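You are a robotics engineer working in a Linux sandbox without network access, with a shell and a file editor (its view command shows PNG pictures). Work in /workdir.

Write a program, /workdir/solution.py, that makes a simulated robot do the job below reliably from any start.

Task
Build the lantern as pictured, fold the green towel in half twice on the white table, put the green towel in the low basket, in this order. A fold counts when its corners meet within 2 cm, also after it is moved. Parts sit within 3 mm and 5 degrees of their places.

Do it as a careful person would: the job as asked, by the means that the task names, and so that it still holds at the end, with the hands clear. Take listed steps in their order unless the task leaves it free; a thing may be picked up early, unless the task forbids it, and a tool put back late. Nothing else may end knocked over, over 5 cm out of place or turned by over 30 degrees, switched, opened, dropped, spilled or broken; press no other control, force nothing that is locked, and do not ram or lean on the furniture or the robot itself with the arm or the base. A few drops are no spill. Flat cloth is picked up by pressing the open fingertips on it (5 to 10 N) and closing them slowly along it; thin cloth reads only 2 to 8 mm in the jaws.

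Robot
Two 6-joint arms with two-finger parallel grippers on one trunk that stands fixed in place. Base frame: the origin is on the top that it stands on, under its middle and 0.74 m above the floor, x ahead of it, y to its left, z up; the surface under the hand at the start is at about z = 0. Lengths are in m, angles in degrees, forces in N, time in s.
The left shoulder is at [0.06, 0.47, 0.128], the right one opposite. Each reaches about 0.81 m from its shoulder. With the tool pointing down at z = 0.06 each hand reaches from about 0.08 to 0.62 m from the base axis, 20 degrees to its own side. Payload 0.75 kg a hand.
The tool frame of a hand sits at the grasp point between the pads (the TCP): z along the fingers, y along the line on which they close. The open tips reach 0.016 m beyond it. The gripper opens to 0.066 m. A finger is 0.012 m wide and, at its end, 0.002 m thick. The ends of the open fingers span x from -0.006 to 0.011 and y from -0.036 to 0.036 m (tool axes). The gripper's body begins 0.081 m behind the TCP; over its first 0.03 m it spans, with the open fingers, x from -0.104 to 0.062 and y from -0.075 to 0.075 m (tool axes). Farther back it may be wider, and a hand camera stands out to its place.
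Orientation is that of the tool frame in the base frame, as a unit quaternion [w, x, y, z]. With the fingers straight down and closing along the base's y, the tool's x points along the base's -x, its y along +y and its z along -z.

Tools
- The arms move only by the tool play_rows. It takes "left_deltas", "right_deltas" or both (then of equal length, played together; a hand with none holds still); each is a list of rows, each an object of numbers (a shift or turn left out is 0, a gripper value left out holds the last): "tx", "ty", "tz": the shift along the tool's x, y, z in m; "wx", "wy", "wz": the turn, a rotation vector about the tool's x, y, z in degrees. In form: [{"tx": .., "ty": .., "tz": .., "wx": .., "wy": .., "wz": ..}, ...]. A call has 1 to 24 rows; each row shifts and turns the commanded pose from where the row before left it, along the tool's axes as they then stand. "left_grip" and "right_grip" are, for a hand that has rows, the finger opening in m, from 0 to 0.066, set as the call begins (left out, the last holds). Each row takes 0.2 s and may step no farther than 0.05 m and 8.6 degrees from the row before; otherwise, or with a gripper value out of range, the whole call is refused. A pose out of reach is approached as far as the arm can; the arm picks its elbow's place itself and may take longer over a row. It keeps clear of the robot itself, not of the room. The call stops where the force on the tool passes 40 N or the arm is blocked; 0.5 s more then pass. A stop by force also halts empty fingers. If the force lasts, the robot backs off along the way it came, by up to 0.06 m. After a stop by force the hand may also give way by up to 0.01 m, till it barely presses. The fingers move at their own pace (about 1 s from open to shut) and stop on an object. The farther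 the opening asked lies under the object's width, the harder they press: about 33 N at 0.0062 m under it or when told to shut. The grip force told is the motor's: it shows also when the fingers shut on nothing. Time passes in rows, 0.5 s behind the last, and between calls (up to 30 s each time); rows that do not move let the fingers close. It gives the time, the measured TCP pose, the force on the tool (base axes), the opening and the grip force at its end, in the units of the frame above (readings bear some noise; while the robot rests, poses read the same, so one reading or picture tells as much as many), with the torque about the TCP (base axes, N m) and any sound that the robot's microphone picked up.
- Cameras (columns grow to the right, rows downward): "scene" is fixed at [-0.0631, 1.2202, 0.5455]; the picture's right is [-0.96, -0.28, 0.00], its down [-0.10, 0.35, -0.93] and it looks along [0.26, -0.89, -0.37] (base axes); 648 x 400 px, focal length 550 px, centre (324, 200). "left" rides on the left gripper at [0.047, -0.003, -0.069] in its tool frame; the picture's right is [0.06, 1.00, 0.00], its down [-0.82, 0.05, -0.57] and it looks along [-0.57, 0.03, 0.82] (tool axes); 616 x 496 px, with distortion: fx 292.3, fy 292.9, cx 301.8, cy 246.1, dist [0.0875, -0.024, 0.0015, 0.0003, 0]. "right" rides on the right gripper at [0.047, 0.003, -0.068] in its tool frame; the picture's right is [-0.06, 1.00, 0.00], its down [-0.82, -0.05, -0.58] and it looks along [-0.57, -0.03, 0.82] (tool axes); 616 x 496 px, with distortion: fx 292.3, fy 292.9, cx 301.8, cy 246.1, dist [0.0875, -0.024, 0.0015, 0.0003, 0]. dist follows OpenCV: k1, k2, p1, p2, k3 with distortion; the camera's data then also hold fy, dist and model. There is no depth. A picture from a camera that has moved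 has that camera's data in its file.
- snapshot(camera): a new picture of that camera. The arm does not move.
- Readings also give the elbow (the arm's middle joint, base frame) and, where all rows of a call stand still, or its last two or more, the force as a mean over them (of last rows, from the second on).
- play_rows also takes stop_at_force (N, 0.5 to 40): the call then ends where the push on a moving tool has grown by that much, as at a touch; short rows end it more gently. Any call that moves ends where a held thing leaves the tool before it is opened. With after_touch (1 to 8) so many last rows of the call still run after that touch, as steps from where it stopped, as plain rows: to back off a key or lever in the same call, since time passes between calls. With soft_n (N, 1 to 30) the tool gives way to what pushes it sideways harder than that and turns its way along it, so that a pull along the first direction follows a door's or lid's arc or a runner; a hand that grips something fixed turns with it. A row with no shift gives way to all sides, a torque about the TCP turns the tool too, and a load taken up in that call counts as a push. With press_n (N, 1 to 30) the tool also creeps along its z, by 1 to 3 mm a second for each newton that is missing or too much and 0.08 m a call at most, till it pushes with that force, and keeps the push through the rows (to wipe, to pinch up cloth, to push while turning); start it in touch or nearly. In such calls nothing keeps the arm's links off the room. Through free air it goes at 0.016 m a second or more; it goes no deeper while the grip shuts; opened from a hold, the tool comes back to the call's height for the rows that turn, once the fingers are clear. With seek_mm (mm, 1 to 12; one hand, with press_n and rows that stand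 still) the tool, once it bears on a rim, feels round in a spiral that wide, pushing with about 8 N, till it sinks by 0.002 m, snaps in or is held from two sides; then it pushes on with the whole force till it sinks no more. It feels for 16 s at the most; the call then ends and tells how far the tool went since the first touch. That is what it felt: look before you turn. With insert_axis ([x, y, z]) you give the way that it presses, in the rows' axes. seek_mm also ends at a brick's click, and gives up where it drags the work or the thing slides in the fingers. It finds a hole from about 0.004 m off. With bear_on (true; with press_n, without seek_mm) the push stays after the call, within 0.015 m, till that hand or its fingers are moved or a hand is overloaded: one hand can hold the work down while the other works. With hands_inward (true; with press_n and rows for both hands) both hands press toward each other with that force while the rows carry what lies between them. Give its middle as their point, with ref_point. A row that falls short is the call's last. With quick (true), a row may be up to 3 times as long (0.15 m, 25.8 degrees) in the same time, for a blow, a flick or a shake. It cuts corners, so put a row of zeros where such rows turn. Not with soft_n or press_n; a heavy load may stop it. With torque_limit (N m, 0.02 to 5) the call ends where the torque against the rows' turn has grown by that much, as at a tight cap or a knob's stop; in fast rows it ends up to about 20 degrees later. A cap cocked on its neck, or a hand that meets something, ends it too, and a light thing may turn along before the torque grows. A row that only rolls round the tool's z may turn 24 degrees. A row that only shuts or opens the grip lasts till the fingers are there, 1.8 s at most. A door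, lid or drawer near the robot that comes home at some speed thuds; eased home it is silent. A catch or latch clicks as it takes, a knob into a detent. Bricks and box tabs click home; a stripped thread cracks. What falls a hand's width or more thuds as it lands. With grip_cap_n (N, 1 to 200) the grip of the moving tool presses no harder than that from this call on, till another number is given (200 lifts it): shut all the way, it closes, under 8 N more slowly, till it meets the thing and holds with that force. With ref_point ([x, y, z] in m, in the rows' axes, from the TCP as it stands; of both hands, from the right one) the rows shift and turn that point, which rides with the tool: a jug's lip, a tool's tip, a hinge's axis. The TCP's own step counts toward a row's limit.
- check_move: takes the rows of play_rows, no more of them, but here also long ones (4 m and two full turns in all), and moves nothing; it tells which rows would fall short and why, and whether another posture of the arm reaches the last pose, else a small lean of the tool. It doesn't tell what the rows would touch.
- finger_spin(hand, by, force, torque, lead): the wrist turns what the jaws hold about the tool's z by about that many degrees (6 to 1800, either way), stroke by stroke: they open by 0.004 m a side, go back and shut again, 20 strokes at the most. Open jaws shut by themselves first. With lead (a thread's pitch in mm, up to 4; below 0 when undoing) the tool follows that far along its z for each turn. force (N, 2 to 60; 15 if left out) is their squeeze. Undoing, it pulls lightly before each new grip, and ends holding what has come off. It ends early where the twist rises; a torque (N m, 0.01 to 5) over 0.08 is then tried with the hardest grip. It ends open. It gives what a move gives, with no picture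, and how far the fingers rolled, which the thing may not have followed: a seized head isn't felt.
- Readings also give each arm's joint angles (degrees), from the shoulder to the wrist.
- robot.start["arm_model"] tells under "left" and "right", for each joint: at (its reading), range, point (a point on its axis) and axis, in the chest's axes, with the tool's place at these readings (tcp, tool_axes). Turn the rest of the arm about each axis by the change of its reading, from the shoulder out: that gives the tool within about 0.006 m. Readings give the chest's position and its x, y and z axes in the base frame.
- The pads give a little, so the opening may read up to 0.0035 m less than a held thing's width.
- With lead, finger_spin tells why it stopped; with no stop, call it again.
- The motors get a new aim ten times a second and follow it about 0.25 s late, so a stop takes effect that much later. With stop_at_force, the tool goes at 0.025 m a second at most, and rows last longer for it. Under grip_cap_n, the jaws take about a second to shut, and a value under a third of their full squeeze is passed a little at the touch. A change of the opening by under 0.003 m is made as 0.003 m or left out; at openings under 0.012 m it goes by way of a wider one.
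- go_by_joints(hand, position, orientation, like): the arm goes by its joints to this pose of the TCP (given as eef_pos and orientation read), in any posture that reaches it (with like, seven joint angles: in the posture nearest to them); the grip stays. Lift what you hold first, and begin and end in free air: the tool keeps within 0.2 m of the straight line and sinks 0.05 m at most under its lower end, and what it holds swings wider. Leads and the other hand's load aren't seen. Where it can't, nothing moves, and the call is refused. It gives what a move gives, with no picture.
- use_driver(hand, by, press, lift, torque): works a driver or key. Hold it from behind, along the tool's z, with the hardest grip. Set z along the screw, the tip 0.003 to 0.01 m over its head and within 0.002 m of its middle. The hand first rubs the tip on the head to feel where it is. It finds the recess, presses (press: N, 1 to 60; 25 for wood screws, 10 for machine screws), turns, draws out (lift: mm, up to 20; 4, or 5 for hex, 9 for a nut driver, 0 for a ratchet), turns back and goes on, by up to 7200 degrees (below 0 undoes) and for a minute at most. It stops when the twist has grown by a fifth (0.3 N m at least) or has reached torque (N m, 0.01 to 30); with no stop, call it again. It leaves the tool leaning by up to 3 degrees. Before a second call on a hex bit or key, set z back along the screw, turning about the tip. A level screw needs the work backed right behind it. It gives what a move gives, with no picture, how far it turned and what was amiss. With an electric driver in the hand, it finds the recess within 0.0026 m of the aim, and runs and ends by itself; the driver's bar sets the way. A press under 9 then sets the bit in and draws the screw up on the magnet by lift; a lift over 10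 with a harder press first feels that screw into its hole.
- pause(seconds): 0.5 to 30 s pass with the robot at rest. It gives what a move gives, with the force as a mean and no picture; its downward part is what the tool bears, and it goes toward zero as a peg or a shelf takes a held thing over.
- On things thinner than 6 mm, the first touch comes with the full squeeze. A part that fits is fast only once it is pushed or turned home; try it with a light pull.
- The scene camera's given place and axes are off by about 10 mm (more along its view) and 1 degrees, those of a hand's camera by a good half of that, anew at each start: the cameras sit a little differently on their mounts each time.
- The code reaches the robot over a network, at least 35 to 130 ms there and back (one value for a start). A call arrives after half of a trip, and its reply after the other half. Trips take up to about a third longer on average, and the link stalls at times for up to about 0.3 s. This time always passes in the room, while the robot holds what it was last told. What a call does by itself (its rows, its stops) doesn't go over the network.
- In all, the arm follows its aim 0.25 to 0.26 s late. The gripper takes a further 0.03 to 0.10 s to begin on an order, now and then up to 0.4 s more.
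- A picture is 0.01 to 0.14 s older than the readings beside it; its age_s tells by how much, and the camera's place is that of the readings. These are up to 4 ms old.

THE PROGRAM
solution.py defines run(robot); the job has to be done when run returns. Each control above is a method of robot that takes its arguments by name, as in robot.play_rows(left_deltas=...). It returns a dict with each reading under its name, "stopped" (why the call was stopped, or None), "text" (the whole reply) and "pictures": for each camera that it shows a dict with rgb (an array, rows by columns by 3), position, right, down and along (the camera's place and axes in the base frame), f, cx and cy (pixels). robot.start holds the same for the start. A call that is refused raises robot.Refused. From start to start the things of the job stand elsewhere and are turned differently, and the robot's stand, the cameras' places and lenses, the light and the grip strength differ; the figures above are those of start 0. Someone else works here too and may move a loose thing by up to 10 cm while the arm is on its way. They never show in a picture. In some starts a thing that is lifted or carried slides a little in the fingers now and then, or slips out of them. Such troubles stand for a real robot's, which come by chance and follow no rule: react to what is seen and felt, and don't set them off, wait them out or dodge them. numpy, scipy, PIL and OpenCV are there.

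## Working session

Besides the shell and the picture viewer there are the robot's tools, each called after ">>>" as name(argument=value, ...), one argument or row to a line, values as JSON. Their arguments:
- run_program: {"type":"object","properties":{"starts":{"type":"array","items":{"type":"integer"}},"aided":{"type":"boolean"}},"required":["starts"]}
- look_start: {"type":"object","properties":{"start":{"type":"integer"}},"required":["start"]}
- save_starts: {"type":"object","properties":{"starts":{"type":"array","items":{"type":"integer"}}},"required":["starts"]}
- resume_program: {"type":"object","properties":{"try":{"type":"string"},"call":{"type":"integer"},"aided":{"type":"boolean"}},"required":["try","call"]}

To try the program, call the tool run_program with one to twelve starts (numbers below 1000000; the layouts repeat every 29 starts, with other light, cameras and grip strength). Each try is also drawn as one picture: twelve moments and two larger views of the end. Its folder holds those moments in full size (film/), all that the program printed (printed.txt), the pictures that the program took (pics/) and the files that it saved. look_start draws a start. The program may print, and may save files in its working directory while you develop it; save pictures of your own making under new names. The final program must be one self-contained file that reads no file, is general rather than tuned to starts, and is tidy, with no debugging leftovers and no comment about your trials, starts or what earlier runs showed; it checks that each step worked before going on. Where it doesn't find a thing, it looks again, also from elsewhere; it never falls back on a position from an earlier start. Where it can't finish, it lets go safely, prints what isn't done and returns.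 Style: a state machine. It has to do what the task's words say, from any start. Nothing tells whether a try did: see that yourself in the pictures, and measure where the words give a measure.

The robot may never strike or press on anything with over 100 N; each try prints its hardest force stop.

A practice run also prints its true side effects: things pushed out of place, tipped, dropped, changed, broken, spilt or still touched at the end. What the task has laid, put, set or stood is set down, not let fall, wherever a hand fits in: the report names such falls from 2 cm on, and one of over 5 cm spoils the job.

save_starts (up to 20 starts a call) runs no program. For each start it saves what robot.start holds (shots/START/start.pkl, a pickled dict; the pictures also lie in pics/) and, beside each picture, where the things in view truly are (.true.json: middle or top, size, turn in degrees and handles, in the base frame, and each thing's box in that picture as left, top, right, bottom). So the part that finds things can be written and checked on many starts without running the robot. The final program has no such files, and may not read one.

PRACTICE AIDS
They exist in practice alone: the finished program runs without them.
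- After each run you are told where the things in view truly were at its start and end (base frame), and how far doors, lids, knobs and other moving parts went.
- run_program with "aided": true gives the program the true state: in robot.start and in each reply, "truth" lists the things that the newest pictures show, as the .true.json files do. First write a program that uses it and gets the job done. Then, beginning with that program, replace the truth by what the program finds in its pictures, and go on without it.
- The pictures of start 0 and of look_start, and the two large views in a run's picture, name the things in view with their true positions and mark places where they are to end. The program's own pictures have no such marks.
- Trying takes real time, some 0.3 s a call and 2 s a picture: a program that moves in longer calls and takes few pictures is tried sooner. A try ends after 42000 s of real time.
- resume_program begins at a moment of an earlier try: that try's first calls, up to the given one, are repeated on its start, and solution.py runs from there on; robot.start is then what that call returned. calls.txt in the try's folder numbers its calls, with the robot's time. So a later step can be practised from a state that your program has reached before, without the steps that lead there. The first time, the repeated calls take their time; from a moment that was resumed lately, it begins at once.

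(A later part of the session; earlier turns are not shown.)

>>> run_program(
  starts=[448,447,431,435,410,413,443,388],
  aided=true,
)

```text
start 448: the program ran to its end; ended at 735 s after 447 calls; force stops 0; side effects: none; picture: runs/236_start448/film.png
truly, at the start (base frame, m): lantern foot middle [0.314, 0.181, 0.015], turned -98.0 degrees; lantern cup middle [0.3, 0.396, 0.007], turned 127.0 degrees; lantern tealight middle [0.38, 0.299, 0.009], turned 3.0 degrees; lantern glass middle [0.47, 0.228, 0.035], turned -88.0 degrees; lantern band middle [0.474, 0.323, 0.008], turned -30.0 degrees; lantern crown middle [0.202, 0.253, 0.013], turned -41.0 degrees; green towel middle [0.387, -0.113, 0.004], its own corners [[0.254, -0.347, 0.003], [0.395, -0.222, 0.008], [0.505, 0.129, 0.003], [0.418, -0.054, 0.008]], 81% lying open; white table top [0.35, -0.1, 0.0], turned -90.0 degrees; low basket top [0.399, -0.453, 0.004], turned -90.0 degrees; leaflet middle [0.648, -0.105, 0.133], turned -93.0 degrees; low basket middle [0.399, -0.453, 0.034], turned -90.0 degrees; laundry powder box middle [0.7, 0.25, 0.118], turned -90.0 degrees
truly, at the end (base frame, m): lantern foot middle [0.406, 0.43, 0.015], turned -61.0 degrees; lantern glass middle [0.406, 0.43, 0.059], turned -58.0 degrees; lantern band middle [0.406, 0.431, 0.032], turned -14.0 degrees; lantern crown middle [0.406, 0.431, 0.1], turned 9.0 degrees; green towel middle [0.388, -0.459, 0.018], its own corners [[0.275, -0.4, 0.007], [0.271, -0.411, 0.012], [0.275, -0.393, 0.011], [0.281, -0.389, 0.016]], 26% lying open; white table top [0.35, -0.1, 0.0], turned -90.0 degrees; low basket top [0.399, -0.453, 0.004], turned -90.0 degrees; low basket middle [0.399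, -0.453, 0.034], turned -90.0 degrees; parts bin middle [0.395, -0.66, 0.063], turned -90.0 degrees; lid middle [0.7, -0.45, 0.249], turned -90.0 degrees; parts bin middle [0.65, 0.46, 0.063], turned -90.0 degrees; fabric softener middle [0.7, -0.45, 0.132], turned -90.0 degrees
truly, parts that move: washing machine start button slides from 0 (shut) to 2 (open) mm: -0 at the start, -0 to -0 on the way, -0 at the end
Done.

start 447: the program ran to its end; ended at 826 s after 484 calls; force stops 0; side effects: none; picture: runs/236_start447/film.png
truly, at the start (base frame, m): lantern foot middle [0.16, 0.131, 0.015], turned -118.0 degrees; lantern cup middle [0.277, 0.189, 0.007], turned 27.0 degrees; lantern tealight middle [0.507, 0.17, 0.009], turned -15.0 degrees; lantern glass middle [0.342, 0.339, 0.035], turned 134.0 degrees; lantern band middle [0.543, 0.304, 0.008], turned -126.0 degrees; lantern crown middle [0.166, 0.352, 0.013], turned 25.0 degrees; green towel middle [0.328, -0.108, 0.004], its own corners [[0.206, -0.348, 0.003], [0.341, -0.217, 0.008], [0.435, 0.139, 0.003], [0.357, -0.047, 0.008]], 81% lying open; white table top [0.35, -0.1, 0.0], turned -90.0 degrees; low basket top [0.364, -0.455, 0.004], turned -88.0 degrees; leaflet middle [0.644, -0.091, 0.133], turned -88.0 degrees; low basket middle [0.364, -0.455, 0.034], turned -88.0 degrees; laundry powder box middle [0.7, 0.25, 0.118], turned -90.0 degrees
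truly, at the end (base frame, m): lantern foot middle [0.418, 0.433, 0.015], turned -48.0 degrees; lantern glass middle [0.419, 0.433, 0.059], turned 154.0 degrees; lantern band middle [0.42, 0.433, 0.032], turned -59.0 degrees; lantern crown middle [0.419, 0.434, 0.1], turned 66.0 degrees; green towel middle [0.36, -0.452, 0.017], its own corners [[0.243, -0.396, 0.007], [0.237, -0.406, 0.011], [0.243, -0.397, 0.021], [0.248, -0.399, 0.026]], 27% lying open; white table top [0.35, -0.1, 0.0], turned -90.0 degrees; low basket top [0.364, -0.455, 0.004], turned -88.0 degrees; low basket middle [0.364, -0.455, 0.034], turned -88.0 degrees; parts bin middle [0.395, -0.66, 0.063], turned -90.0 degrees; lid middle [0.7, -0.45, 0.249], turned -90.0 degrees; parts bin middle [0.65, 0.46, 0.063], turned -90.0 degrees; fabric softener middle [0.7, -0.45, 0.132], turned -90.0 degrees
truly, parts that move: washing machine start button slides from 0 (shut) to 2 (open) mm: -0 at the start, -0 to -0 on the way, -0 at the end
pick_part: the fingers have missed the band
pick_part: stopped in row 4 (left hand): the held thing left the tool
even_in_basket: the basket is in the hand's way
Done.

start 431: the program ran to its end; ended at 920 s after 603 calls; force stops 0; side effects: none; picture: runs/236_start431/film.png
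truly, at the start (base frame, m): lantern foot middle [0.134, 0.111, 0.015], turned 167.0 degrees; lantern cup middle [0.119, 0.276, 0.007], turned 29.0 degrees; lantern tealight middle [0.248, 0.256, 0.009], turned -6.0 degrees; lantern glass middle [0.459, 0.257, 0.035], turned -156.0 degrees; lantern band middle [0.44, 0.422, 0.008], turned 60.0 degrees; lantern crown middle [0.312, 0.145, 0.013], turned -166.0 degrees; green towel middle [0.36, -0.116, 0.004], its own corners [[0.228, -0.35, 0.003], [0.368, -0.225, 0.008], [0.476, 0.127, 0.003], [0.391, -0.057, 0.008]], 81% lying open; white table top [0.35, -0.1, 0.0], turned -90.0 degrees; low basket top [0.382, -0.455, 0.004], turned -92.0 degrees; leaflet middle [0.637, -0.079, 0.133], turned -87.0 degrees; laundry powder box middle [0.7, 0.25, 0.118], turned -90.0 degrees; low basket middle [0.382, -0.455, 0.034], turned -92.0 degrees; parts bin middle [0.65, 0.46, 0.063], turned -90.0 degrees
truly, at the end (base frame, m): lantern foot middle [0.315, 0.41, 0.015], turned -133.0 degrees; lantern glass middle [0.314, 0.41, 0.059], turned -145.0 degrees; lantern band middle [0.314, 0.41, 0.032], turned 76.0 degrees; lantern crown middle [0.315, 0.41, 0.1], turned -126.0 degrees; green towel middle [0.367, -0.451, 0.016], its own corners [[0.24, -0.4, 0.007], [0.234, -0.417, 0.011], [0.25, -0.409, 0.021], [0.256, -0.402, 0.024]], 26% lying open; white table top [0.35, -0.1, 0.0], turned -90.0 degrees; low basket top [0.382, -0.455, 0.004], turned -92.0 degrees; low basket middle [0.382, -0.455, 0.034], turned -92.0 degrees; parts bin middle [0.395, -0.66, 0.063], turned -90.0 degrees; parts bin middle [0.65, 0.46, 0.063], turned -90.0 degrees; fabric softener middle [0.7, -0.45, 0.132], turned -90.0 degrees
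truly, parts that move: washing machine start button slides from 0 (shut) to 2 (open) mm: -0 at the start, -0 to -0 on the way, -0 at the end
pick_part: the fingers have missed the band
pick_up_towel: the lowest layer is not in the hold
even_in_basket: the basket is in the hand's way
Not done: the corners of the towel are not seen to meet

start 435: the program ran to its end; ended at 781 s after 474 calls; force stops 0; side effects: none; picture: runs/236_start435/film.png
truly, at the start (base frame, m): lantern foot middle [0.202, 0.163, 0.015], turned 112.0 degrees; lantern cup middle [0.057, 0.283, 0.007], turned -40.0 degrees; lantern tealight middle [0.357, 0.383, 0.009], turned 27.0 degrees; lantern glass middle [0.532, 0.204, 0.035], turned 68.0 degrees; lantern band middle [0.513, 0.323, 0.008], turned -103.0 degrees; lantern crown middle [0.386, 0.216, 0.013], turned -1.0 degrees; green towel middle [0.397, -0.118, 0.004], its own corners [[0.274, -0.356, 0.003], [0.409, -0.228, 0.008], [0.504, 0.128, 0.003], [0.426, -0.059, 0.008]], 81% lying open; white table top [0.35, -0.1, 0.0], turned -90.0 degrees; low basket top [0.383, -0.454, 0.004], turned -89.0 degrees; leaflet middle [0.645, -0.074, 0.133], turned -91.0 degrees; low basket middle [0.383, -0.454, 0.034], turned -89.0 degrees; laundry powder box middle [0.7, 0.25, 0.118], turned -90.0 degrees
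truly, at the end (base frame, m): lantern foot middle [0.438, 0.454, 0.015], turned 132.0 degrees; lantern glass middle [0.438, 0.453, 0.059], turned 17.0 degrees; lantern band middle [0.438, 0.453, 0.032], turned -22.0 degrees; lantern crown middle [0.437, 0.452, 0.1], turned -9.0 degrees; green towel middle [0.377, -0.448, 0.017], its own corners [[0.265, -0.39, 0.007], [0.247, -0.402, 0.007], [0.267, -0.387, 0.02], [0.267, -0.391, 0.029]], 27% lying open; white table top [0.35, -0.1, 0.0], turned -90.0 degrees; low basket top [0.383, -0.454, 0.004], turned -89.0 degrees; low basket middle [0.383, -0.454, 0.034], turned -89.0 degrees; parts bin middle [0.395, -0.66, 0.063], turned -90.0 degrees; lid middle [0.7, -0.45, 0.249], turned -90.0 degrees; parts bin middle [0.65, 0.46, 0.063], turned -90.0 degrees; washing machine start button middle [0.214, 0.745, 0.021], slid to -0.0 (shut 0.0, open 0.002); fabric softener middle [0.7, -0.45, 0.132], turned -90.0 degrees
truly, parts that move: washing machine start button slides from 0 (shut) to 2 (open) mm: -0 at the start, -0 to -0 on the way, -0 at the end; washing machine power button slides from 0 (shut) to 2 (open) mm: -0 at the start, -0 to -0 on the way, -0 at the end
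pick_part: the fingers do not get down beside the glass
even_in_basket: the basket is in the hand's way
Not done: the corners of the towel are not seen to meet

start 410: the program ran to its end; ended at 1083 s after 653 calls; force stops 0; side effects: none; picture: runs/236_start410/film.png
truly, at the start (base frame, m): lantern foot middle [0.289, 0.175, 0.015], turned -179.0 degrees; lantern cup middle [0.455, 0.323, 0.007], turned 58.0 degrees; lantern tealight middle [0.44, 0.204, 0.009], turned 66.0 degrees; lantern glass middle [0.55, 0.311, 0.035], turned 105.0 degrees; lantern band middle [0.069, 0.245, 0.008], turned 104.0 degrees; lantern crown middle [0.239, 0.35, 0.013], turned -5.0 degrees; green towel middle [0.405, -0.105, 0.004], its own corners [[0.269, -0.338, 0.003], [0.411, -0.214, 0.008], [0.526, 0.135, 0.003], [0.437, -0.047, 0.008]], 81% lying open; white table top [0.35, -0.1, 0.0], turned -90.0 degrees; low basket top [0.455, -0.468, 0.004], turned -91.0 degrees; leaflet middle [0.66, -0.116, 0.133], turned -89.0 degrees; low basket middle [0.455, -0.468, 0.034], turned -91.0 degrees; laundry powder box middle [0.7, 0.25, 0.118], turned -90.0 degrees
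truly, at the end (base frame, m): lantern foot middle [0.336, 0.428, 0.015], turned -129.0 degrees; lantern glass middle [0.337, 0.428, 0.059], turned 105.0 degrees; lantern band middle [0.338, 0.428, 0.032], turned -175.0 degrees; lantern crown middle [0.338, 0.428, 0.1], turned 35.0 degrees; green towel middle [0.295, -0.084, 0.02], its own corners [[0.106, -0.065, 0.003], [0.292, -0.06, 0.009], [0.457, -0.05, 0.011], [0.225, -0.066, 0.01]], 24% lying open; white table top [0.35, -0.1, 0.0], turned -90.0 degrees; low basket top [0.455, -0.468, 0.004], turned -91.0 degrees; low basket middle [0.455, -0.468, 0.034], turned -91.0 degrees; parts bin middle [0.395, -0.66, 0.063], turned -90.0 degrees
truly, parts that move: washing machine start button slides from 0 (shut) to 2 (open) mm: -0 at the start, -0 to -0 on the way, -0 at the end
place_foot: stopped in row 4 (left hand): the held thing left the tool
place_foot: the foot has been moved
even_first_fold: a corner of the towel is not where it was
check_fold: the corners do not meet
open_fold: the fingers have missed the towel
check_fold: the corners do not meet
open_fold: the fingers have missed the towel
even_end: a corner of the towel is not where it was
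even_side: a corner of the towel is not where it was
pick_up_towel: an edge of the towel is out of reach
pick_up_towel: the fingers find nothing to rest on
even_end: a corner of the towel is not where it was
even_side: a corner of the towel is not where it was
pick_up_towel: an edge of the towel is out of reach
pick_up_towel: the fingers find nothing to rest on
check_fold: a corner of the fold is not to be seen

start 413: the program ran to its end; ended at 813 s after 505 calls; force stops 0; side effects: none; picture: runs/236_start413/film.png
truly, at the start (base frame, m): lantern foot middle [0.139, 0.131, 0.015], turned 148.0 degrees; lantern cup middle [0.267, 0.408, 0.007], turned -86.0 degrees; lantern tealight middle [0.35, 0.235, 0.009], turned -60.0 degrees; lantern glass middle [0.539, 0.198, 0.035], turned 155.0 degrees; lantern band middle [0.445, 0.315, 0.008], turned 156.0 degrees; lantern crown middle [0.174, 0.343, 0.013], turned 86.0 degrees; green towel middle [0.371, -0.112, 0.004], its own corners [[0.238, -0.346, 0.003], [0.378, -0.221, 0.008], [0.489, 0.13, 0.003], [0.402, -0.053, 0.008]], 81% lying open; white table top [0.35, -0.1, 0.0], turned -90.0 degrees; low basket top [0.408, -0.45, 0.004], turned -89.0 degrees; leaflet middle [0.653, -0.1, 0.133], turned -87.0 degrees; laundry powder box middle [0.7, 0.25, 0.118], turned -90.0 degrees
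truly, at the end (base frame, m): lantern foot middle [0.387, 0.418, 0.015], turned -141.0 degrees; lantern glass middle [0.388, 0.418, 0.059], turned 95.0 degrees; lantern band middle [0.388, 0.419, 0.032], turned 171.0 degrees; lantern crown middle [0.388, 0.419, 0.1], turned 126.0 degrees; green towel middle [0.395, -0.446, 0.016], its own corners [[0.278, -0.392, 0.007], [0.273, -0.398, 0.011], [0.27, -0.403, 0.018], [0.281, -0.395, 0.024]], 27% lying open; white table top [0.35, -0.1, 0.0], turned -90.0 degrees; low basket top [0.408, -0.45, 0.004], turned -89.0 degrees; low basket middle [0.408, -0.45, 0.034], turned -89.0 degrees; parts bin middle [0.395, -0.66, 0.063], turned -90.0 degrees; parts bin middle [0.65, 0.46, 0.063], turned -90.0 degrees; fabric softener middle [0.7, -0.45, 0.132], turned -90.0 degrees
truly, parts that move: washing machine start button slides from 0 (shut) to 2 (open) mm: -0 at the start, -0 to -0 on the way, -0 at the end
fit_part: the tealight does not go in
pick_part: the fingers do not get down beside the glass
Done.

start 443: the program ran to its end; ended at 830 s after 497 calls; force stops 0; side effects: none; picture: runs/236_start443/film.png
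truly, at the start (base frame, m): lantern foot middle [0.117, 0.14, 0.015], turned 4.0 degrees; lantern cup middle [0.349, 0.216, 0.007], turned -60.0 degrees; lantern tealight middle [0.499, 0.31, 0.009], turned -14.0 degrees; lantern glass middle [0.501, 0.219, 0.035], turned 113.0 degrees; lantern band middle [0.291, 0.386, 0.008], turned 102.0 degrees; lantern crown middle [0.021, 0.237, 0.013], turned -83.0 degrees; green towel middle [0.343, -0.126, 0.004], its own corners [[0.21, -0.36, 0.003], [0.351, -0.235, 0.008], [0.461, 0.116, 0.003], [0.374, -0.067, 0.008]], 81% lying open; white table top [0.35, -0.1, 0.0], turned -90.0 degrees; low basket top [0.459, -0.453, 0.004], turned -87.0 degrees; leaflet middle [0.638, -0.085, 0.133], turned -92.0 degrees; low basket middle [0.459, -0.453, 0.034], turned -87.0 degrees; laundry powder box middle [0.7, 0.25, 0.118], turned -90.0 degrees
truly, at the end (base frame, m): lantern foot middle [0.403, 0.435, 0.015], turned 74.0 degrees; lantern glass middle [0.403, 0.436, 0.059], turned 143.0 degrees; lantern band middle [0.403, 0.436, 0.032], turned 107.0 degrees; lantern crown middle [0.403, 0.436, 0.1], turned 14.0 degrees; green towel middle [0.437, -0.447, 0.016], its own corners [[0.324, -0.396, 0.007], [0.314, -0.401, 0.01], [0.309, -0.412, 0.016], [0.319, -0.4, 0.025]], 27% lying open; white table top [0.35, -0.1, 0.0], turned -90.0 degrees; low basket top [0.459, -0.452, 0.004], turned -87.0 degrees; low basket middle [0.459, -0.452, 0.034], turned -87.0 degrees; parts bin middle [0.395, -0.66, 0.063], turned -90.0 degrees; lid middle [0.7, -0.45, 0.249], turned -90.0 degrees; parts bin middle [0.65, 0.46, 0.063], turned -90.0 degrees; fabric softener middle [0.7, -0.45, 0.132], turned -90.0 degrees
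truly, parts that move: washing machine start button slides from 0 (shut) to 2 (open) mm: -0 at the start, -0 to -0 on the way, -0 at the end; washing machine power button slides from 0 (shut) to 2 (open) mm: -0 at the start, -0 to -0 on the way, -0 at the end
pick_part: the fingers have missed the band
Done.

start 388: the program ran to its end; ended at 779 s after 470 calls; force stops 0; side effects: none; picture: runs/236_start388/film.png
truly, at the start (base frame, m): lantern foot middle [0.186, 0.151, 0.015], turned 120.0 degrees; lantern cup middle [0.523, 0.125, 0.007], turned -84.0 degrees; lantern tealight middle [0.304, 0.174, 0.009], turned 174.0 degrees; lantern glass middle [0.411, 0.269, 0.035], turned -107.0 degrees; lantern band middle [0.347, 0.455, 0.008], turned 5.0 degrees; lantern crown middle [0.53, 0.238, 0.013], turned -146.0 degrees; green towel middle [0.371, -0.112, 0.004], its own corners [[0.238, -0.346, 0.003], [0.378, -0.221, 0.008], [0.489, 0.13, 0.003], [0.402, -0.053, 0.008]], 81% lying open; white table top [0.35, -0.1, 0.0], turned -90.0 degrees; low basket top [0.377, -0.463, 0.004], turned -90.0 degrees; leaflet middle [0.661, -0.131, 0.133], turned -91.0 degrees
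truly, at the end (base frame, m): lantern foot middle [0.246, 0.387, 0.015], turned 160.0 degrees; lantern glass middle [0.247, 0.387, 0.059], turned -97.0 degrees; lantern band middle [0.246, 0.388, 0.032], turned -27.0 degrees; lantern crown middle [0.247, 0.387, 0.1], turned -157.0 degrees; green towel middle [0.367, -0.467, 0.017], its own corners [[0.25, -0.412, 0.007], [0.244, -0.416, 0.011], [0.253, -0.41, 0.019], [0.261, -0.4, 0.021]], 27% lying open; white table top [0.35, -0.1, 0.0], turned -90.0 degrees; low basket top [0.377, -0.463, 0.004], turned -90.0 degrees; low basket middle [0.377, -0.463, 0.034], turned -90.0 degrees; parts bin middle [0.395, -0.66, 0.063], turned -90.0 degrees; lid middle [0.7, -0.45, 0.249], turned -90.0 degrees; washing machine start button middle [0.213, 0.745, 0.021], slid to -0.0 (shut 0.0, open 0.002); parts bin middle [0.65, 0.46, 0.063], turned -90.0 degrees; fabric softener middle [0.7, -0.45, 0.132], turned -90.0 degrees
truly, parts that move: washing machine start button slides from 0 (shut) to 2 (open) mm: -0 at the start, -0 to -0 on the way, -0 at the end
pick_part: the fingers have missed the band
pick_part: the fingers have missed the band
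pick_part: the fingers have missed the band
even_in_basket: the basket is in the hand's way
Not done: the corners of the towel are not seen to meet
```

```bash
cd /workdir && cp final_234.py solution.py; for s in 448 447 431 435 413 443 388; do echo "#### $s"; sed -n '/== fold_twice/,$p' runs/236_start$s/notes.txt | grep -E "^(==|TRUTH|pin |pinch|shut|ledge|left behind|TROUBLE)" | sed -e 's/| out.*//; s/ call.*//' | awk '/^==/{printf "\n%s: ",$2; next} /^TRUTH/{sub(/TRUTH /,""); printf "\n      {%s}",$0; next} {printf "%s; ",$0}' | grep -v "look_at_towel\|check_\|find_basket\|finish\|end:" | cut -c1-230; done
```

```text
#### 448

fold_twice: pinch left nod 0 off 1.5 touch 2.3 a 42.8 side 51.2 [0.9 0.2 1.1]; shut 6.9; 
      {178,-155,3 194,-166,6 205,263,45 201,281,24 | rel -27,-418 -11,-429 -4,18 }
      {182,-11,3 198,-24,8 184,-16,11 184,-13,17 | rel -2,5 14,-8 0,3 }
      {182,-11,3 198,-24,8 184,-16,11 184,-13,17 | rel -2,5 14,-8 0,3 }
even_side: ledge -1.0; 
      {182,-11,3 198,-24,8 184,-16,11 184,-13,17 | rel -2,5 14,-8 0,3 }
pick_up_towel: pin 30 0 [268.8 105.7  14.2] [-0.6  0.7  9.8]; pinch right depth 38.0 edge [ 3.3  0.5 -1.9 -1.7 -1.8] nod -9 touch 2.2; shut 10.1; 
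      {203,-10,9 205,-13,41 189,-14,44 190,-10,53 | rel 14,4 16,1 1,4 }left behind 0.0 100.0; 
      {210,67,326 214,64,358 198,63,362 198,68,369 | rel 12,4 16,1 0,5 }
lay_in_basket: 
      {302,-395,41 305,-405,72 304,-389,77 311,-391,83 | rel -2,-6 1,-16 7,-2 }
      {275,-400,7 271,-411,12 275,-393,11 281,-389,16 | rel 0,-7 -4,-18 6,4 }
even_in_basket: ledge 9.0; 
      {275,-400,7 271,-411,12 275,-393,11 281,-389,16 | rel 0,-7 -4,-18 6,4 }
#### 447

fold_twice: pinch left nod 0 off 0.3 touch 1.7 a 43.2 side 50.3 [-1.   2.7 10.7]; shut 6.3; 
      {183,-165,3 186,-177,6 202,270,13 207,266,3 | rel -19,-435 -16,-447 5,-4 }
      {181,-6,3 184,-18,6 177,-11,18 182,-4,23 | rel 4,5 7,-7 5,7 }
      {182,-14,3 187,-26,4 180,-22,17 185,-17,22 | rel 2,8 7,-4 5,5 }
      {182,-14,3 187,-26,4 180,-22,17 185,-17,22 | rel 2,8 7,-4 5,5 }
even_side: ledge 5.0; 
      {182,-14,3 187,-26,4 180,-22,17 185,-17,22 | rel 2,8 7,-4 5,5 }
pick_up_towel: pin 30 0 [263.2 108.3  14.4] [-0.4  1.3  8.7]; pinch right depth 40.0 edge [16.4  9.1  5.   2.8  5.2] nod 0 touch 1.0; shut 9.3; 
      {187,-8,18 191,-10,39 183,-1,50 187,1,54 | rel 4,-7 8,-9 4,2 }left behind 0.0 100.0; 
      {181,75,334 186,69,354 177,77,362 181,81,368 | rel 4,-2 9,-8 4,4 }
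lay_in_basket: 
      {272,-396,53 272,-405,76 280,-399,83 286,-405,86 | rel -8,3 -8,-6 6,-6 }
      {243,-396,7 237,-406,11 243,-397,21 248,-399,26 | rel 0,1 -6,-9 5,-2 }
even_in_basket: ledge 15.0; TROUBLE the basket is in the hand's way; 
      {243,-396,7 237,-406,11 243,-397,21 248,-399,26 | rel 0,1 -6,-9 5,-2 }
#### 431

fold_twice: pinch left nod 0 off -1.1 touch 2.5 a 44.0 side 50.6 [-0.5  0.5  0. ]; shut 7.1; 
      {192,-165,3 195,-178,5 189,259,23 203,271,19 | rel 3,-424 6,-437 14,12 }
      {191,-9,3 194,-23,5 195,-10,15 193,-6,20 | rel -4,1 -1,-13 -2,4 }
      {191,-26,3 195,-40,5 193,-28,15 193,-26,21 | rel -2,2 2,-12 0,2 }
      {193,-44,3 198,-58,5 194,-45,15 194,-44,21 | rel -1,1 4,-13 0,1 }
      {193,-44,3 198,-58,5 194,-45,15 194,-44,21 | rel -1,1 4,-13 0,1 }
even_side: ledge -1.0; 
      {193,-44,3 198,-58,5 194,-45,15 194,-44,21 | rel -1,1 4,-13 0,1 }
pick_up_towel: pin 30 0 [280.2  70.5  14.3] [-0.3  0.6  7. ]; pinch right depth 38.0 edge [ 0.  18.9 14.6  5.2 10.9] nod -3 touch 2.1; shut 12.6; 
      {205,-41,3 202,-50,36 195,-36,46 195,-33,51 | rel 10,-5 7,-14 0,3 }left behind 97.30138 97.51861; TROUBLE the lowest layer is not in the hold; 
      {195,-34,9 193,-45,45 186,-33,52 187,-30,57 | rel 9,-1 7,-12 1,3 }
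let_go: 
      {183,-59,3 198,-73,7 193,-58,15 189,-52,20 | rel -10,-1 5,-15 -4,6 }
      {186,-74,3 202,-86,8 195,-73,15 192,-70,20 | rel -9,-1 7,-13 -3,3 }
      {188,-90,3 206,-101,8 199,-88,16 195,-85,21 | rel -11,-2 7,-13 -4,3 }
      {190,-98,3 208,-106,8 200,-95,15 196,-95,21 | rel -10,-3 8,-11 -4,0 }
      {190,-98,3 208,-106,8 200,-95,15 196,-95,21 | rel -10,-3 8,-11 -4,0 }
even_side: ledge 13.0; 
      {189,-97,3 206,-107,8 199,-94,15 194,-94,20 | rel -10,-3 7,-13 -5,0 }
even_side: ledge 4.0; 
      {189,-97,3 206,-107,8 199,-94,15 194,-94,20 | rel -10,-3 7,-13 -5,0 }
pick_up_towel: pin 30 0 [259.9  23.8  14.2] [-0.2  0.9  7.4]; pinch right depth 45.0 edge [ 0.   0.  12.4  5.6  7.8] nod 0 touch 1.9; shut 10.8; 
      {190,-78,33 202,-76,31 208,-90,53 204,-86,61 | rel -18,12 -6,14 -4,4 }left behind 0.0 94.166664; 
      {185,9,360 198,8,359 203,2,384 198,8,389 | rel -18,7 -5,6 -5,6 }
lay_in_basket: 
      {295,-394,70 295,-406,65 287,-417,87 293,-412,96 | rel 8,23 8,11 6,5 }
      {240,-400,7 234,-417,11 250,-409,21 256,-402,24 | rel -10,9 -16,-8 6,7 }
even_in_basket: ledge 28.0; TROUBLE the basket is in the hand's way; 
      {240,-400,7 234,-417,11 250,-409,21 256,-402,24 | rel -10,9 -16,-8 6,7 }
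#### 435

fold_twice: pinch left nod 0 off -0.5 touch 2.7 a 44.1 side 51.1 [-1.9  0.9  1. ]; shut 7.0; 
      {191,-148,3 197,-166,3 186,276,29 207,284,7 | rel 5,-424 11,-442 21,8 }
      {187,-2,3 193,-21,3 188,-6,17 191,-3,26 | rel -1,4 5,-15 3,3 }
      {188,-19,3 194,-40,3 186,-22,17 190,-19,31 | rel 2,3 8,-18 4,3 }
      {189,-32,3 196,-52,3 184,-35,16 187,-34,27 | rel 5,3 12,-17 3,1 }
      {189,-42,3 197,-62,3 182,-46,15 186,-46,29 | rel 7,4 15,-16 4,0 }
      {189,-42,3 197,-62,3 182,-46,15 186,-46,29 | rel 7,4 15,-16 4,0 }
even_side: ledge 0.0; 
      {189,-42,3 197,-62,3 182,-46,15 186,-46,29 | rel 7,4 15,-16 4,0 }
pick_up_towel: pin 30 0 [266.3  63.1  18.4] [ 0.1 -0.1  6.5]; pinch right depth 39.6 edge [ 0.   0.  14.9  5.9 10.4] nod -6 touch 2.2; shut 10.1; 
      {200,-42,17 199,-46,46 188,-28,49 193,-28,57 | rel 12,-14 11,-18 5,0 }left behind 0.0 99.72222; 
      {201,46,344 205,35,368 192,54,365 198,57,376 | rel 9,-8 13,-19 6,3 }
lay_in_basket: 
      {294,-395,53 287,-400,78 304,-387,73 309,-393,85 | rel -10,-8 -17,-13 5,-6 }
      {265,-390,7 247,-402,7 267,-387,20 267,-391,29 | rel -2,-3 -20,-15 0,-4 }
even_in_basket: ledge 25.0; TROUBLE the basket is in the hand's way; 
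      {265,-390,7 247,-402,7 267,-387,20 267,-391,29 | rel -2,-3 -20,-15 0,-4 }
#### 413

fold_twice: pinch left nod 0 off 0.3 touch 3.0 a 43.3 side 51.0 [0.5 0.1 5.5]; shut 7.3; 
      {188,-158,3 189,-169,7 196,261,42 205,277,22 | rel -8,-419 -7,-430 9,16 }
      {191,-4,3 192,-16,7 196,-17,15 190,-3,19 | rel -5,13 -4,1 -6,14 }
      {192,-17,3 194,-28,7 198,-31,13 191,-20,20 | rel -6,14 -4,3 -7,11 }
      {192,-17,3 194,-28,7 198,-31,13 191,-20,20 | rel -6,14 -4,3 -7,11 }
even_side: ledge 0.0; 
      {192,-17,3 194,-28,7 198,-31,13 191,-20,20 | rel -6,14 -4,3 -7,11 }
pick_up_towel: pin 30 0 [272.4  98.2  15.1] [-1.3  1.6  9. ]; pinch right depth 38.0 edge [14.8  7.1  0.3 -0.4 -0.8] nod -3 touch 0.7; shut 12.3; 
      {197,-16,13 202,-23,33 201,-21,46 196,-11,46 | rel -4,5 1,-2 -5,10 }left behind 0.0 100.0; 
      {195,68,335 201,57,354 199,57,366 194,70,365 | rel -4,11 2,0 -5,13 }
lay_in_basket: 
      {315,-386,47 307,-395,66 309,-396,80 320,-392,79 | rel 6,10 -2,1 11,4 }
      {284,-390,7 279,-396,11 277,-401,18 291,-392,24 | rel 7,11 2,5 14,9 }
even_in_basket: ledge 17.0; 
      {278,-392,7 273,-398,11 270,-403,18 281,-395,24 | rel 8,11 3,5 11,8 }
even_in_basket: ledge 14.0; 
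      {278,-392,7 273,-398,11 270,-403,18 281,-395,24 | rel 8,11 3,5 11,8 }
#### 443

fold_twice: pinch left nod 0 off -0.7 touch 2.7 a 43.4 side 51.6 [-1.   1.6  0.4]; shut 9.3; 
      {190,-168,3 189,-177,7 206,272,15 216,277,3 | rel -16,-440 -17,-449 10,5 }
      {192,-10,3 191,-20,8 198,-32,14 191,-17,20 | rel -6,22 -7,12 -7,15 }
      {192,-22,3 191,-32,8 199,-44,13 192,-32,22 | rel -7,22 -8,12 -7,12 }
      {192,-22,3 191,-32,8 199,-44,13 192,-32,22 | rel -7,22 -8,12 -7,12 }
even_side: ledge 0.0; 
      {192,-22,3 191,-32,8 199,-44,13 192,-32,22 | rel -7,22 -8,12 -7,12 }
pick_up_towel: pin 30 0 [268.6  91.5  15.7] [-0.9  1.   8.5]; pinch right depth 39.9 edge [ 8.   2.  -1.7 -1.  -2.1] nod -3 touch 2.9; shut 10.5; 
      {198,-21,15 197,-27,27 203,-30,46 195,-18,49 | rel -5,9 -6,3 -8,12 }left behind 0.0 100.0; 
      {205,51,332 199,51,347 204,49,366 195,60,366 | rel 1,2 -5,2 -9,11 }
lay_in_basket: 
      {368,-397,46 364,-392,56 361,-403,77 375,-396,80 | rel 7,6 3,11 14,7 }
      {344,-395,7 335,-397,12 330,-408,18 344,-396,24 | rel 14,13 5,11 14,12 }
even_in_basket: ledge 17.0; 
      {330,-395,7 319,-400,9 315,-410,16 327,-399,26 | rel 15,15 4,10 12,11 }
even_in_basket: ledge 18.0; 
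      {324,-396,7 314,-401,10 309,-412,16 319,-400,25 | rel 15,16 5,11 10,12 }
even_in_basket: ledge 15.0; 
      {324,-396,7 314,-401,10 309,-412,16 319,-400,25 | rel 15,16 5,11 10,12 }
#### 388

fold_twice: pinch left nod 0 off -0.8 touch 2.6 a 43.3 side 50.2 [-1.6  0.5  0. ]; shut 6.8; 
      {191,-190,3 193,-201,6 186,224,39 198,243,26 | rel 5,-414 7,-425 12,19 }
      {189,-19,3 190,-29,7 188,-22,17 180,-8,17 | rel 1,3 2,-7 -8,14 }
      {190,-29,3 194,-40,4 189,-34,16 178,-24,17 | rel 1,5 5,-6 -11,10 }
      {191,-35,3 197,-45,3 189,-41,16 179,-34,17 | rel 2,6 8,-4 -10,7 }
      {191,-35,3 197,-45,3 189,-41,16 179,-34,17 | rel 2,6 8,-4 -10,7 }
even_side: ledge 0.0; 
      {191,-35,3 197,-45,3 189,-41,16 179,-34,17 | rel 2,6 8,-4 -10,7 }
pick_up_towel: pin 30 0 [265.1  81.4  16.8] [0.7 1.3 6.1]; pinch right depth 38.0 edge [16.3  9.2  5.9  0.7  4.7] nod -6 touch 0.9; shut 9.5; 
      {213,-22,7 203,-29,39 197,-25,43 185,-21,48 | rel 16,3 6,-4 -12,4 }left behind 0.0 100.0; 
      {220,51,327 208,49,358 201,53,363 190,60,365 | rel 19,-2 7,-4 -11,7 }
lay_in_basket: 
      {280,-426,42 283,-414,73 288,-409,77 294,-401,80 | rel -8,-17 -5,-5 6,8 }
      {250,-412,7 244,-416,11 253,-410,19 261,-400,21 | rel -3,-2 -9,-6 8,10 }
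even_in_basket: ledge 21.0; TROUBLE the basket is in the hand's way; 
      {250,-412,7 244,-416,11 253,-410,19 261,-400,21 | rel -3,-2 -9,-6 8,10 }
```

```bash
cd /workdir && cat dev/t_stat.py; python3 dev/t_stat.py 205 | cut -c1-200 | tail -70
```

```text
import glob,sys,numpy as np
np.set_printoptions(precision=1,suppress=True,linewidth=200)
def tr(l): return np.array([[int(x) for x in c.split(',')] for c in l.split('|')[0].split()[1:5]])
S={}
for f in sorted(glob.glob('/workdir/runs/*/notes.txt')):
    name=f.split('/')[-2]
    if int(name[:3])<int(sys.argv[1]): continue
    L=open(f).read().split('\n'); st=''; T=None; d={}
    for l in L:
        if l.startswith('=='):
            new=l.split()[1]
            if T is not None:
                if st=='fold_twice': d['F2']=T
                if new=='pick_up_towel' and 'PRE' not in d: d['PRE']=T
                if st=='lay_in_basket': d['LAY']=T
                if new=='finish' and 'LAY' in d: d['END']=T
            st=new
        if l.startswith('TRUTH'): T=tr(l)
    if 'LAY' in d and 'PRE' in d: S[name]=d
def rel(T,k):
    e=T-T[0]
    # short (inward from open end), out (toward open side)
    return np.c_[e[:,0],e[:,1]] if k in('LAY','END') else np.c_[e[:,1],-e[:,0]]
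def M(T): return np.linalg.norm(T[:,None,:2]-T[:,:2],axis=2).max()
for n,d in S.items():
    print(n[:3],n[9:].ljust(4),' | '.join('%s s%3d%4d%4d o%3d%4d%4d M%2d'%(k,*rel(d[k],k)[1:,0],*rel(d[k],k)[1:,1],M(d[k])) for k in ('F2','PRE','LAY','END') if k in d))
for k in ('F2','PRE','LAY','END'):
    A=np.array([rel(d[k],k) for d in S.values() if k in d and M(d[k])<40])
    print(k,len(A),'short',A[:,:,0].mean(0),A[:,:,0].std(0),'out',A[:,:,1].mean(0),A[:,:,1].std(0),'3-2',(A[:,3]-A[:,2]).mean(0),(A[:,3]-A[:,2]).std(0),'3-1',(A[:,3]-A[:,1]).mean(0),(A[:,3]-A[:,1]).std(0))
209 372  F2 s-11 -13  -2 o -1  -3   0 M13 | PRE s-11 -13  -2 o -1  -3   0 M13 | LAY s -6  -4   9 o  0  -3   4 M15 | END s -7  -5   2 o  0  -3   4 M 9
209 373  F2 s-11 -12  11 o -2  -4  -6 M23 | PRE s-11 -14  -2 o -6  -8  -7 M16 | LAY s -7 -11  -1 o  2  -2  -5 M11 | END s -7 -11  -1 o  2  -2  -5 M11
209 374  F2 s -9 -19   2 o  2   0   4 M21 | PRE s-11 -21 -26 o  1  -3   2 M26 | LAY s -6  -7  -1 o  6   9  13 M13 | END s -6  -7  -1 o  6   9  13 M13
209 381  F2 s -8 -15  -9 o  0  -7  -3 M16 | PRE s -8 -15  -9 o  0  -7  -3 M16 | LAY s -7  -8  -1 o  4   0   7 M 9 | END s -7  -8  -1 o  4   0   7 M 9
209 384  F2 s -7 -13   1 o  5   3   5 M14 | PRE s-10 -15  -2 o  4   2   5 M15 | LAY s -4  -5   9 o  5   6  11 M14 | END s -3  -6   1 o  4   5   9 M 9
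209 387  F2 s-11 -11   5 o -2  -7   2 M18 | PRE s-11 -14  -2 o -7 -10   4 M18 | LAY s -8 -13   2 o -2  -9   3 M19 | END s -8 -13  -2 o -1 -10   3 M17
209 388  F2 s-10  -4   1 o -1  14  13 M17 | PRE s-10  -4   1 o -1  14  13 M17 | LAY s-13  -3   4 o -5  15  19 M29 | END s-13  -3   4 o -5  15  19 M29
209 389  F2 s-10 -19  -2 o  3  -2  -3 M19 | PRE s-11 -24 -12 o  4  -2  -1 M24 | LAY s -6  -5   7 o  3   2   3 M13 | END s -7 -10  -1 o  3   3   2 M10
209 390  F2 s -9 -12  -5 o -5  -7  -6 M13 | PRE s-10 -12  -5 o -6  -5   3 M13 | LAY s -9  -6  -1 o -5  -4   5 M12 | END s -9  -6  -1 o -5  -4   5 M12
209 391  F2 s-14  -2   0 o -7   2   3 M17 | PRE s-13  -3  -3 o-12   5   5 M19 | LAY s -8  -2   0 o-10   0   1 M13 | END s -8  -2   0 o-10   0   1 M13
227 404  F2 s -7 -16  -1 o  4   3   6 M16 | PRE s-10 -20  -6 o  3   1   6 M20 | LAY s -7 -10   7 o -4   5  11 M20 | END s -7 -10   7 o -4   5  11 M20
227 405  F2 s-12 -15  -3 o -6  -4  -3 M15 | PRE s-12 -15  -3 o -6  -4  -3 M15 | LAY s -5 -12  -1 o -5  -2   9 M15 | END s -5 -12  -1 o -5  -2   9 M15
227 406  F2 s -8  -9  -7 o  2   0   1 M 9 | PRE s -8  -9  -7 o  2   0   1 M 9 | LAY s  0 -16 -14 o -2   1   4 M16 | END s  0 -16 -14 o -2   1   4 M16
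227 407  F2 s -9 -14   8 o -1  -3  -6 M22 | PRE s -9 -14  -3 o  0  -4  -6 M14 | LAY s  3  -5   5 o  7  12   7 M13 | END s  3  -5   5 o  7  12   7 M13
227 410  F2 s -7 -17   0 o  6   3   5 M17 | PRE s -9 -18  -8 o  4   1   6 M18 | LAY s 10  -7   7 o 30  29  31 M31 | END s 10  -7   7 o 30  29  31 M31
227 411  F2 s -8 -17  -4 o -1   2   8 M17 | PRE s -7 -18  -7 o -2   1   8 M18 | LAY s 17   6   8 o  6  15  19 M20 | END s 17   6   8 o  6  15  19 M20
227 413  F2 s -9 -13  -7 o -1  -3   1 M13 | PRE s -9 -13  -7 o -1  -3   1 M13 | LAY s-166-185-176 o-16 -14  -5 M185 | END s-166-185-176 o-16 -14  -5 M185
230 1025 F2 s-12  -5  -1 o-16   0   0 M20 | PRE s-12  -5  -1 o-16   0   0 M20 | LAY s -1   3  12 o -9   7  10 M23 | END s -1   3  12 o -9   7  10 M23
230 1034 F2 s-13 -12   2 o -7  -2   2 M17 | PRE s-13 -11  -2 o -8  -2   3 M15 | LAY s -8 -18  -8 o -7  -2   4 M18 | END s -8 -18  -8 o -7  -2   4 M18
230 329  F2 s-13 -14   1 o-12  -4   3 M20 | PRE s-10 -13  -2 o-14  -4   4 M19 | LAY s -9  -8   5 o-10  -1  11 M25 | END s -9  -8   5 o-10  -1  11 M25
230 345  F2 s-12 -16 -10 o  3  -5  -6 M16 | PRE s-12 -16 -11 o  3  -4  -3 M16 | LAY s -6  -4   2 o  2  -5  -2 M 8 | END s -6  -4   2 o  2  -5  -2 M 8
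230 423  F2 s-10 -11  -6 o  1  -1   1 M11 | PRE s-10 -11  -6 o  1  -1   1 M11 | LAY s -7  -6   0 o -1  -1   5 M 9 | END s -7  -6   0 o -1  -1   5 M 9
230 425  F2 s-10  -3   7 o -3  -5  -4 M17 | PRE s-10  -3   1 o -4  -4  -4 M11 | LAY s -3   0  10 o  1  -4   0 M13 | END s -3   0  10 o  1  -4   0 M13
231 1025 F2 s-11  -4   2 o -8  -2  -2 M14 | PRE s-11  -4   2 o -8  -2  -2 M14 | LAY s -9  -1  13 o -8   0   3 M24 | END s -9  -2   2 o -9  -1   4 M17
232 329  F2 s-11 -16   2 o -3 -15 -13 M21 | PRE s-12 -17  -3 o -2 -10  -9 M19 | LAY s -6  -3  16 o  1  -7  -2 M22 | END s -7  -4   5 o  0  -8  -5 M13
235 388  F2 s-16 -14 -16 o -8  -7  -2 M17 | PRE s-16  -6  -4 o -7  -2  -1 M17 | LAY s 20  30  43 o 15  23  25 M49 | END s 20  30  43 o 15  23  25 M49
235 431  F2 s-13 -27 -15 o  4   4  -2 M27 | PRE s-13 -29 -27 o  4   5   3 M29 | LAY s -6 -19 -12 o  4   6   7 M19 | END s -6 -19 -12 o  4   6   7 M19
236 388  F2 s-10  -3  11 o -1   1   9 M23 | PRE s-10  -6   1 o -6   2  12 M21 | LAY s -6   3  11 o -4   2  12 M23 | END s -6   3  11 o -4   2  12 M23
236 413  F2 s-12 -13   1 o -1  -5   1 M15 | PRE s-11 -14  -3 o -2  -6   1 M15 | LAY s -5  -7   7 o -6 -11  -2 M16 | END s -5  -8   3 o -6 -11  -3 M13
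236 431  F2 s-14  -1   3 o -3  -4  -2 M17 | PRE s-14  -1   0 o -5  -1  -1 M14 | LAY s -6  10  16 o-17  -9  -2 M26 | END s -6  10  16 o-17  -9  -2 M26
236 435  F2 s-19  -4  -1 o -6  -1  -4 M19 | PRE s-20  -4  -4 o -8   7   3 M21 | LAY s-18   2   2 o-12   3  -1 M25 | END s-18   2   2 o-12   3  -1 M25
236 443  F2 s-10 -22  -7 o  1  -6   1 M22 | PRE s-10 -22 -10 o  1  -7   0 M23 | LAY s -9 -14   0 o -2 -13  -1 M19 | END s-10 -15  -5 o -5 -16  -4 M21
236 447  F2 s-12  -5   2 o -3   4  -1 M14 | PRE s-12  -8  -3 o -5   2  -3 M13 | LAY s -6   0   5 o-10  -1  -3 M13 | END s -6   0   5 o-10  -1  -3 M13
236 448  F2 s-13  -5  -2 o-16  -2  -2 M20 | PRE s-13  -5  -2 o-16  -2  -2 M20 | LAY s -4   0   6 o-11   7  11 M24 | END s -4   0   6 o-11   7  11 M24
F2 34 short [  0.  -10.9 -11.6  -1.1] [0.  2.6 6.1 6.1] out [ 0.  -2.4 -1.9  0. ] [0.  5.3 4.8 5. ] 3-2 [10.5  1.9] [6.3 3.5] 3-1 [9.8 2.4] [6.4 6.6]
PRE 34 short [  0.  -11.1 -12.3  -5.2] [0.  2.4 6.7 6.3] out [ 0.  -3.4 -1.6  1.1] [0.  5.6 4.8 4.7] 3-2 [7.1 2.6] [4.7 4. ] 3-1 [5.9 4.5] [6.8 7.2]
LAY 32 short [ 0.  -5.2 -5.3  3.9] [0.  6.  6.6 6.9] out [ 0.  -1.8  1.4  6. ] [0.  8.3 8.4 7.6] 3-2 [9.2 4.6] [4.6 4.4] 3-1 [9.  7.8] [8.5 7.7]
END 32 short [ 0.  -5.2 -5.7  2.1] [0.  6.1 6.7 6.3] out [ 0.  -2.   1.2  5.7] [0.  8.3 8.6 7.8] 3-2 [7.7 4.5] [3.6 4.5] 3-1 [7.3 7.7] [7.7 7.9]
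```

```bash
cd /workdir && for s in 448 410 435; do echo "#### $s"; sed -n '/== fold_once/,/== pick_up\|== open_fold/p' runs/236_start$s/notes.txt | grep -E "^(==|TRUTH|pinch|shut|ledge|TROUBLE|misfit|goal|tips|spread|#)" | sed -e 's/| out.*//; s/ call.*//' | awk '/^==/{printf "\n%s: ",$2; next} /^TRUTH/{sub(/TRUTH /,""); printf "\n      {%s}",$0; next} {printf "%s; ",$0}' | cut -c1-260; done
```

```text
#### 448

fold_once: # 73; pinch right nod 0 off -0.2 touch 0.7 a 39.8 side -18.5 [-6.6 -5.4 -0.3]; # 74; pinch left nod 0 off 0.2 touch 0.8 a 39.0 side 17.6 [-0.1 -0.1  7.7]; shut 6.4 3.9; 
      {183,-158,3 462,-158,15 452,291,4 191,301,8 | rel -269,-449 10,-449 -261,10 }# 75; goal right [-18.   2.]; # 76; goal left [0. 2.]; 
      {180,-156,3 199,-169,5 186,287,12 191,302,3 | rel -6,-443 13,-456 5,15 }
look_at_towel: # 77; # 78; # 79; # 80; # 81; spread 1 696.2 [260.  71.] -1.3 [ 177.9 -158.2] [ 330.2 -162.1] [338.1 302.1] [193.9 302.1]; 
check_fold: # 82; misfit right [18.  2.] [19.1 -8.1]; # 83; misfit left [ -4. -12.] [ -1.1 -11.1]; 
even_first_fold: # 84; # 85; ledge 20.0; tips [ 180.  -140.2   -0.5] [-0.3 -0.7  8.7] room 241.1; 
      {179,-156,3 195,-168,6 186,287,12 191,302,3 | rel -7,-443 9,-455 5,15 }
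even_first_fold: # 86; # 87; ledge 11.0; tips [ 177.2 -141.2   -0.5] [-1.3  0.5  9.7] room 240.1; 
      {178,-157,3 194,-169,6 186,287,12 191,302,3 | rel -8,-444 8,-456 5,15 }
even_first_fold: # 88; # 89; ledge 12.0; 
      {178,-157,3 194,-169,6 186,287,12 191,302,3 | rel -8,-444 8,-456 5,15 }
fold_twice: # 90; pinch left nod 0 off 1.5 touch 2.3 a 42.8 side 51.2 [0.9 0.2 1.1]; shut 6.9; 
      {178,-155,3 194,-166,6 205,263,45 201,281,24 | rel -27,-418 -11,-429 -4,18 }# 91; goal left [ 1. -6.]; 
      {182,-11,3 198,-24,8 184,-16,11 184,-13,17 | rel -2,5 14,-8 0,3 }
look_at_towel: # 92; # 93; # 94; spread 2 351.7 [263.  83.] -7.7 [179.7 -15.9] [321.9 -48.3] [350.3 187.9] [200.1 208.3]; 
check_fold: # 95; misfit left [0. 1.] [-1.4 13.1]; 
even_end: # 96; # 97; ledge 4.0; 
      {182,-11,3 198,-24,8 184,-16,11 184,-13,17 | rel -2,5 14,-8 0,3 }
even_side: # 98; # 99; ledge -1.0; 
      {182,-11,3 198,-24,8 184,-16,11 184,-13,17 | rel -2,5 14,-8 0,3 }
pick_up_towel: 
#### 410
#### 435

fold_once: # 74; pinch right nod 0 off -0.2 touch 1.6 a 39.7 side -18.9 [-0.4 -1.   7.3]; # 75; pinch left nod 0 off -0.3 touch 1.0 a 40.8 side 17.7 [-2.5  0.4  2.1]; shut 8.4 3.9; 
      {204,-151,3 470,-126,24 449,306,5 188,308,8 | rel -245,-457 21,-432 -261,2 }# 76; goal right [-17.   0.]; # 77; goal left [-2. -5.]; 
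      {191,-149,3 197,-168,3 179,282,12 191,301,3 | rel 12,-431 18,-450 12,19 }
look_at_towel: # 78; # 79; # 80; spread 1 693.1 [259.   71.5] 1.7 [ 192.1 -170.3] [ 332.3 -151.9] [326.  306.2] [185.8 302. ]; 
check_fold: # 81; misfit right [-1.  1.] [  4.2 -20.7]; # 82; misfit left [-10. -18.] [ -3.1 -20.6]; 
even_first_fold: # 83; # 84; ledge 0.0; 
      {191,-149,3 197,-168,3 179,282,12 191,301,3 | rel 12,-431 18,-450 12,19 }
fold_twice: # 85; pinch left nod 0 off -0.5 touch 2.7 a 44.1 side 51.1 [-1.9  0.9  1. ]; shut 7.0; 
      {191,-148,3 197,-166,3 186,276,29 207,284,7 | rel 5,-424 11,-442 21,8 }# 86; goal left [-3. -2.]; 
      {187,-2,3 193,-21,3 188,-6,17 191,-3,26 | rel -1,4 5,-15 3,3 }
look_at_towel: # 87; # 88; spread 2 348.5 [255.5  86. ] -6.1 [179.8 -14. ] [310.  -40.2] [342.3 194. ] [190.  204.2]; 
check_fold: # 89; misfit left [-2. 16.] [ 1.1 16. ]; 
even_end: # 90; # 91; ledge 22.0; tips [209.5 -18.    2. ] [-0.8 -1.   6. ] room 391.2; 
      {188,-19,3 194,-40,3 186,-22,17 190,-19,31 | rel 2,3 8,-18 4,3 }
even_end: # 92; # 93; ledge 22.0; tips [211.4 -26.7   3.5] [0.6 0.3 5.8] room 382.5; 
      {189,-32,3 196,-52,3 184,-35,16 187,-34,27 | rel 5,3 12,-17 3,1 }
even_end: # 94; # 95; ledge 18.0; tips [206.2 -39.1   3.5] [0.4 1.2 5.4] room 370.3; 
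      {189,-42,3 197,-62,3 182,-46,15 186,-46,29 | rel 7,4 15,-16 4,0 }
even_end: # 96; # 97; ledge 18.0; 
      {189,-42,3 197,-62,3 182,-46,15 186,-46,29 | rel 7,4 15,-16 4,0 }
even_side: # 98; # 99; ledge 0.0; 
      {189,-42,3 197,-62,3 182,-46,15 186,-46,29 | rel 7,4 15,-16 4,0 }
pick_up_towel: 
```

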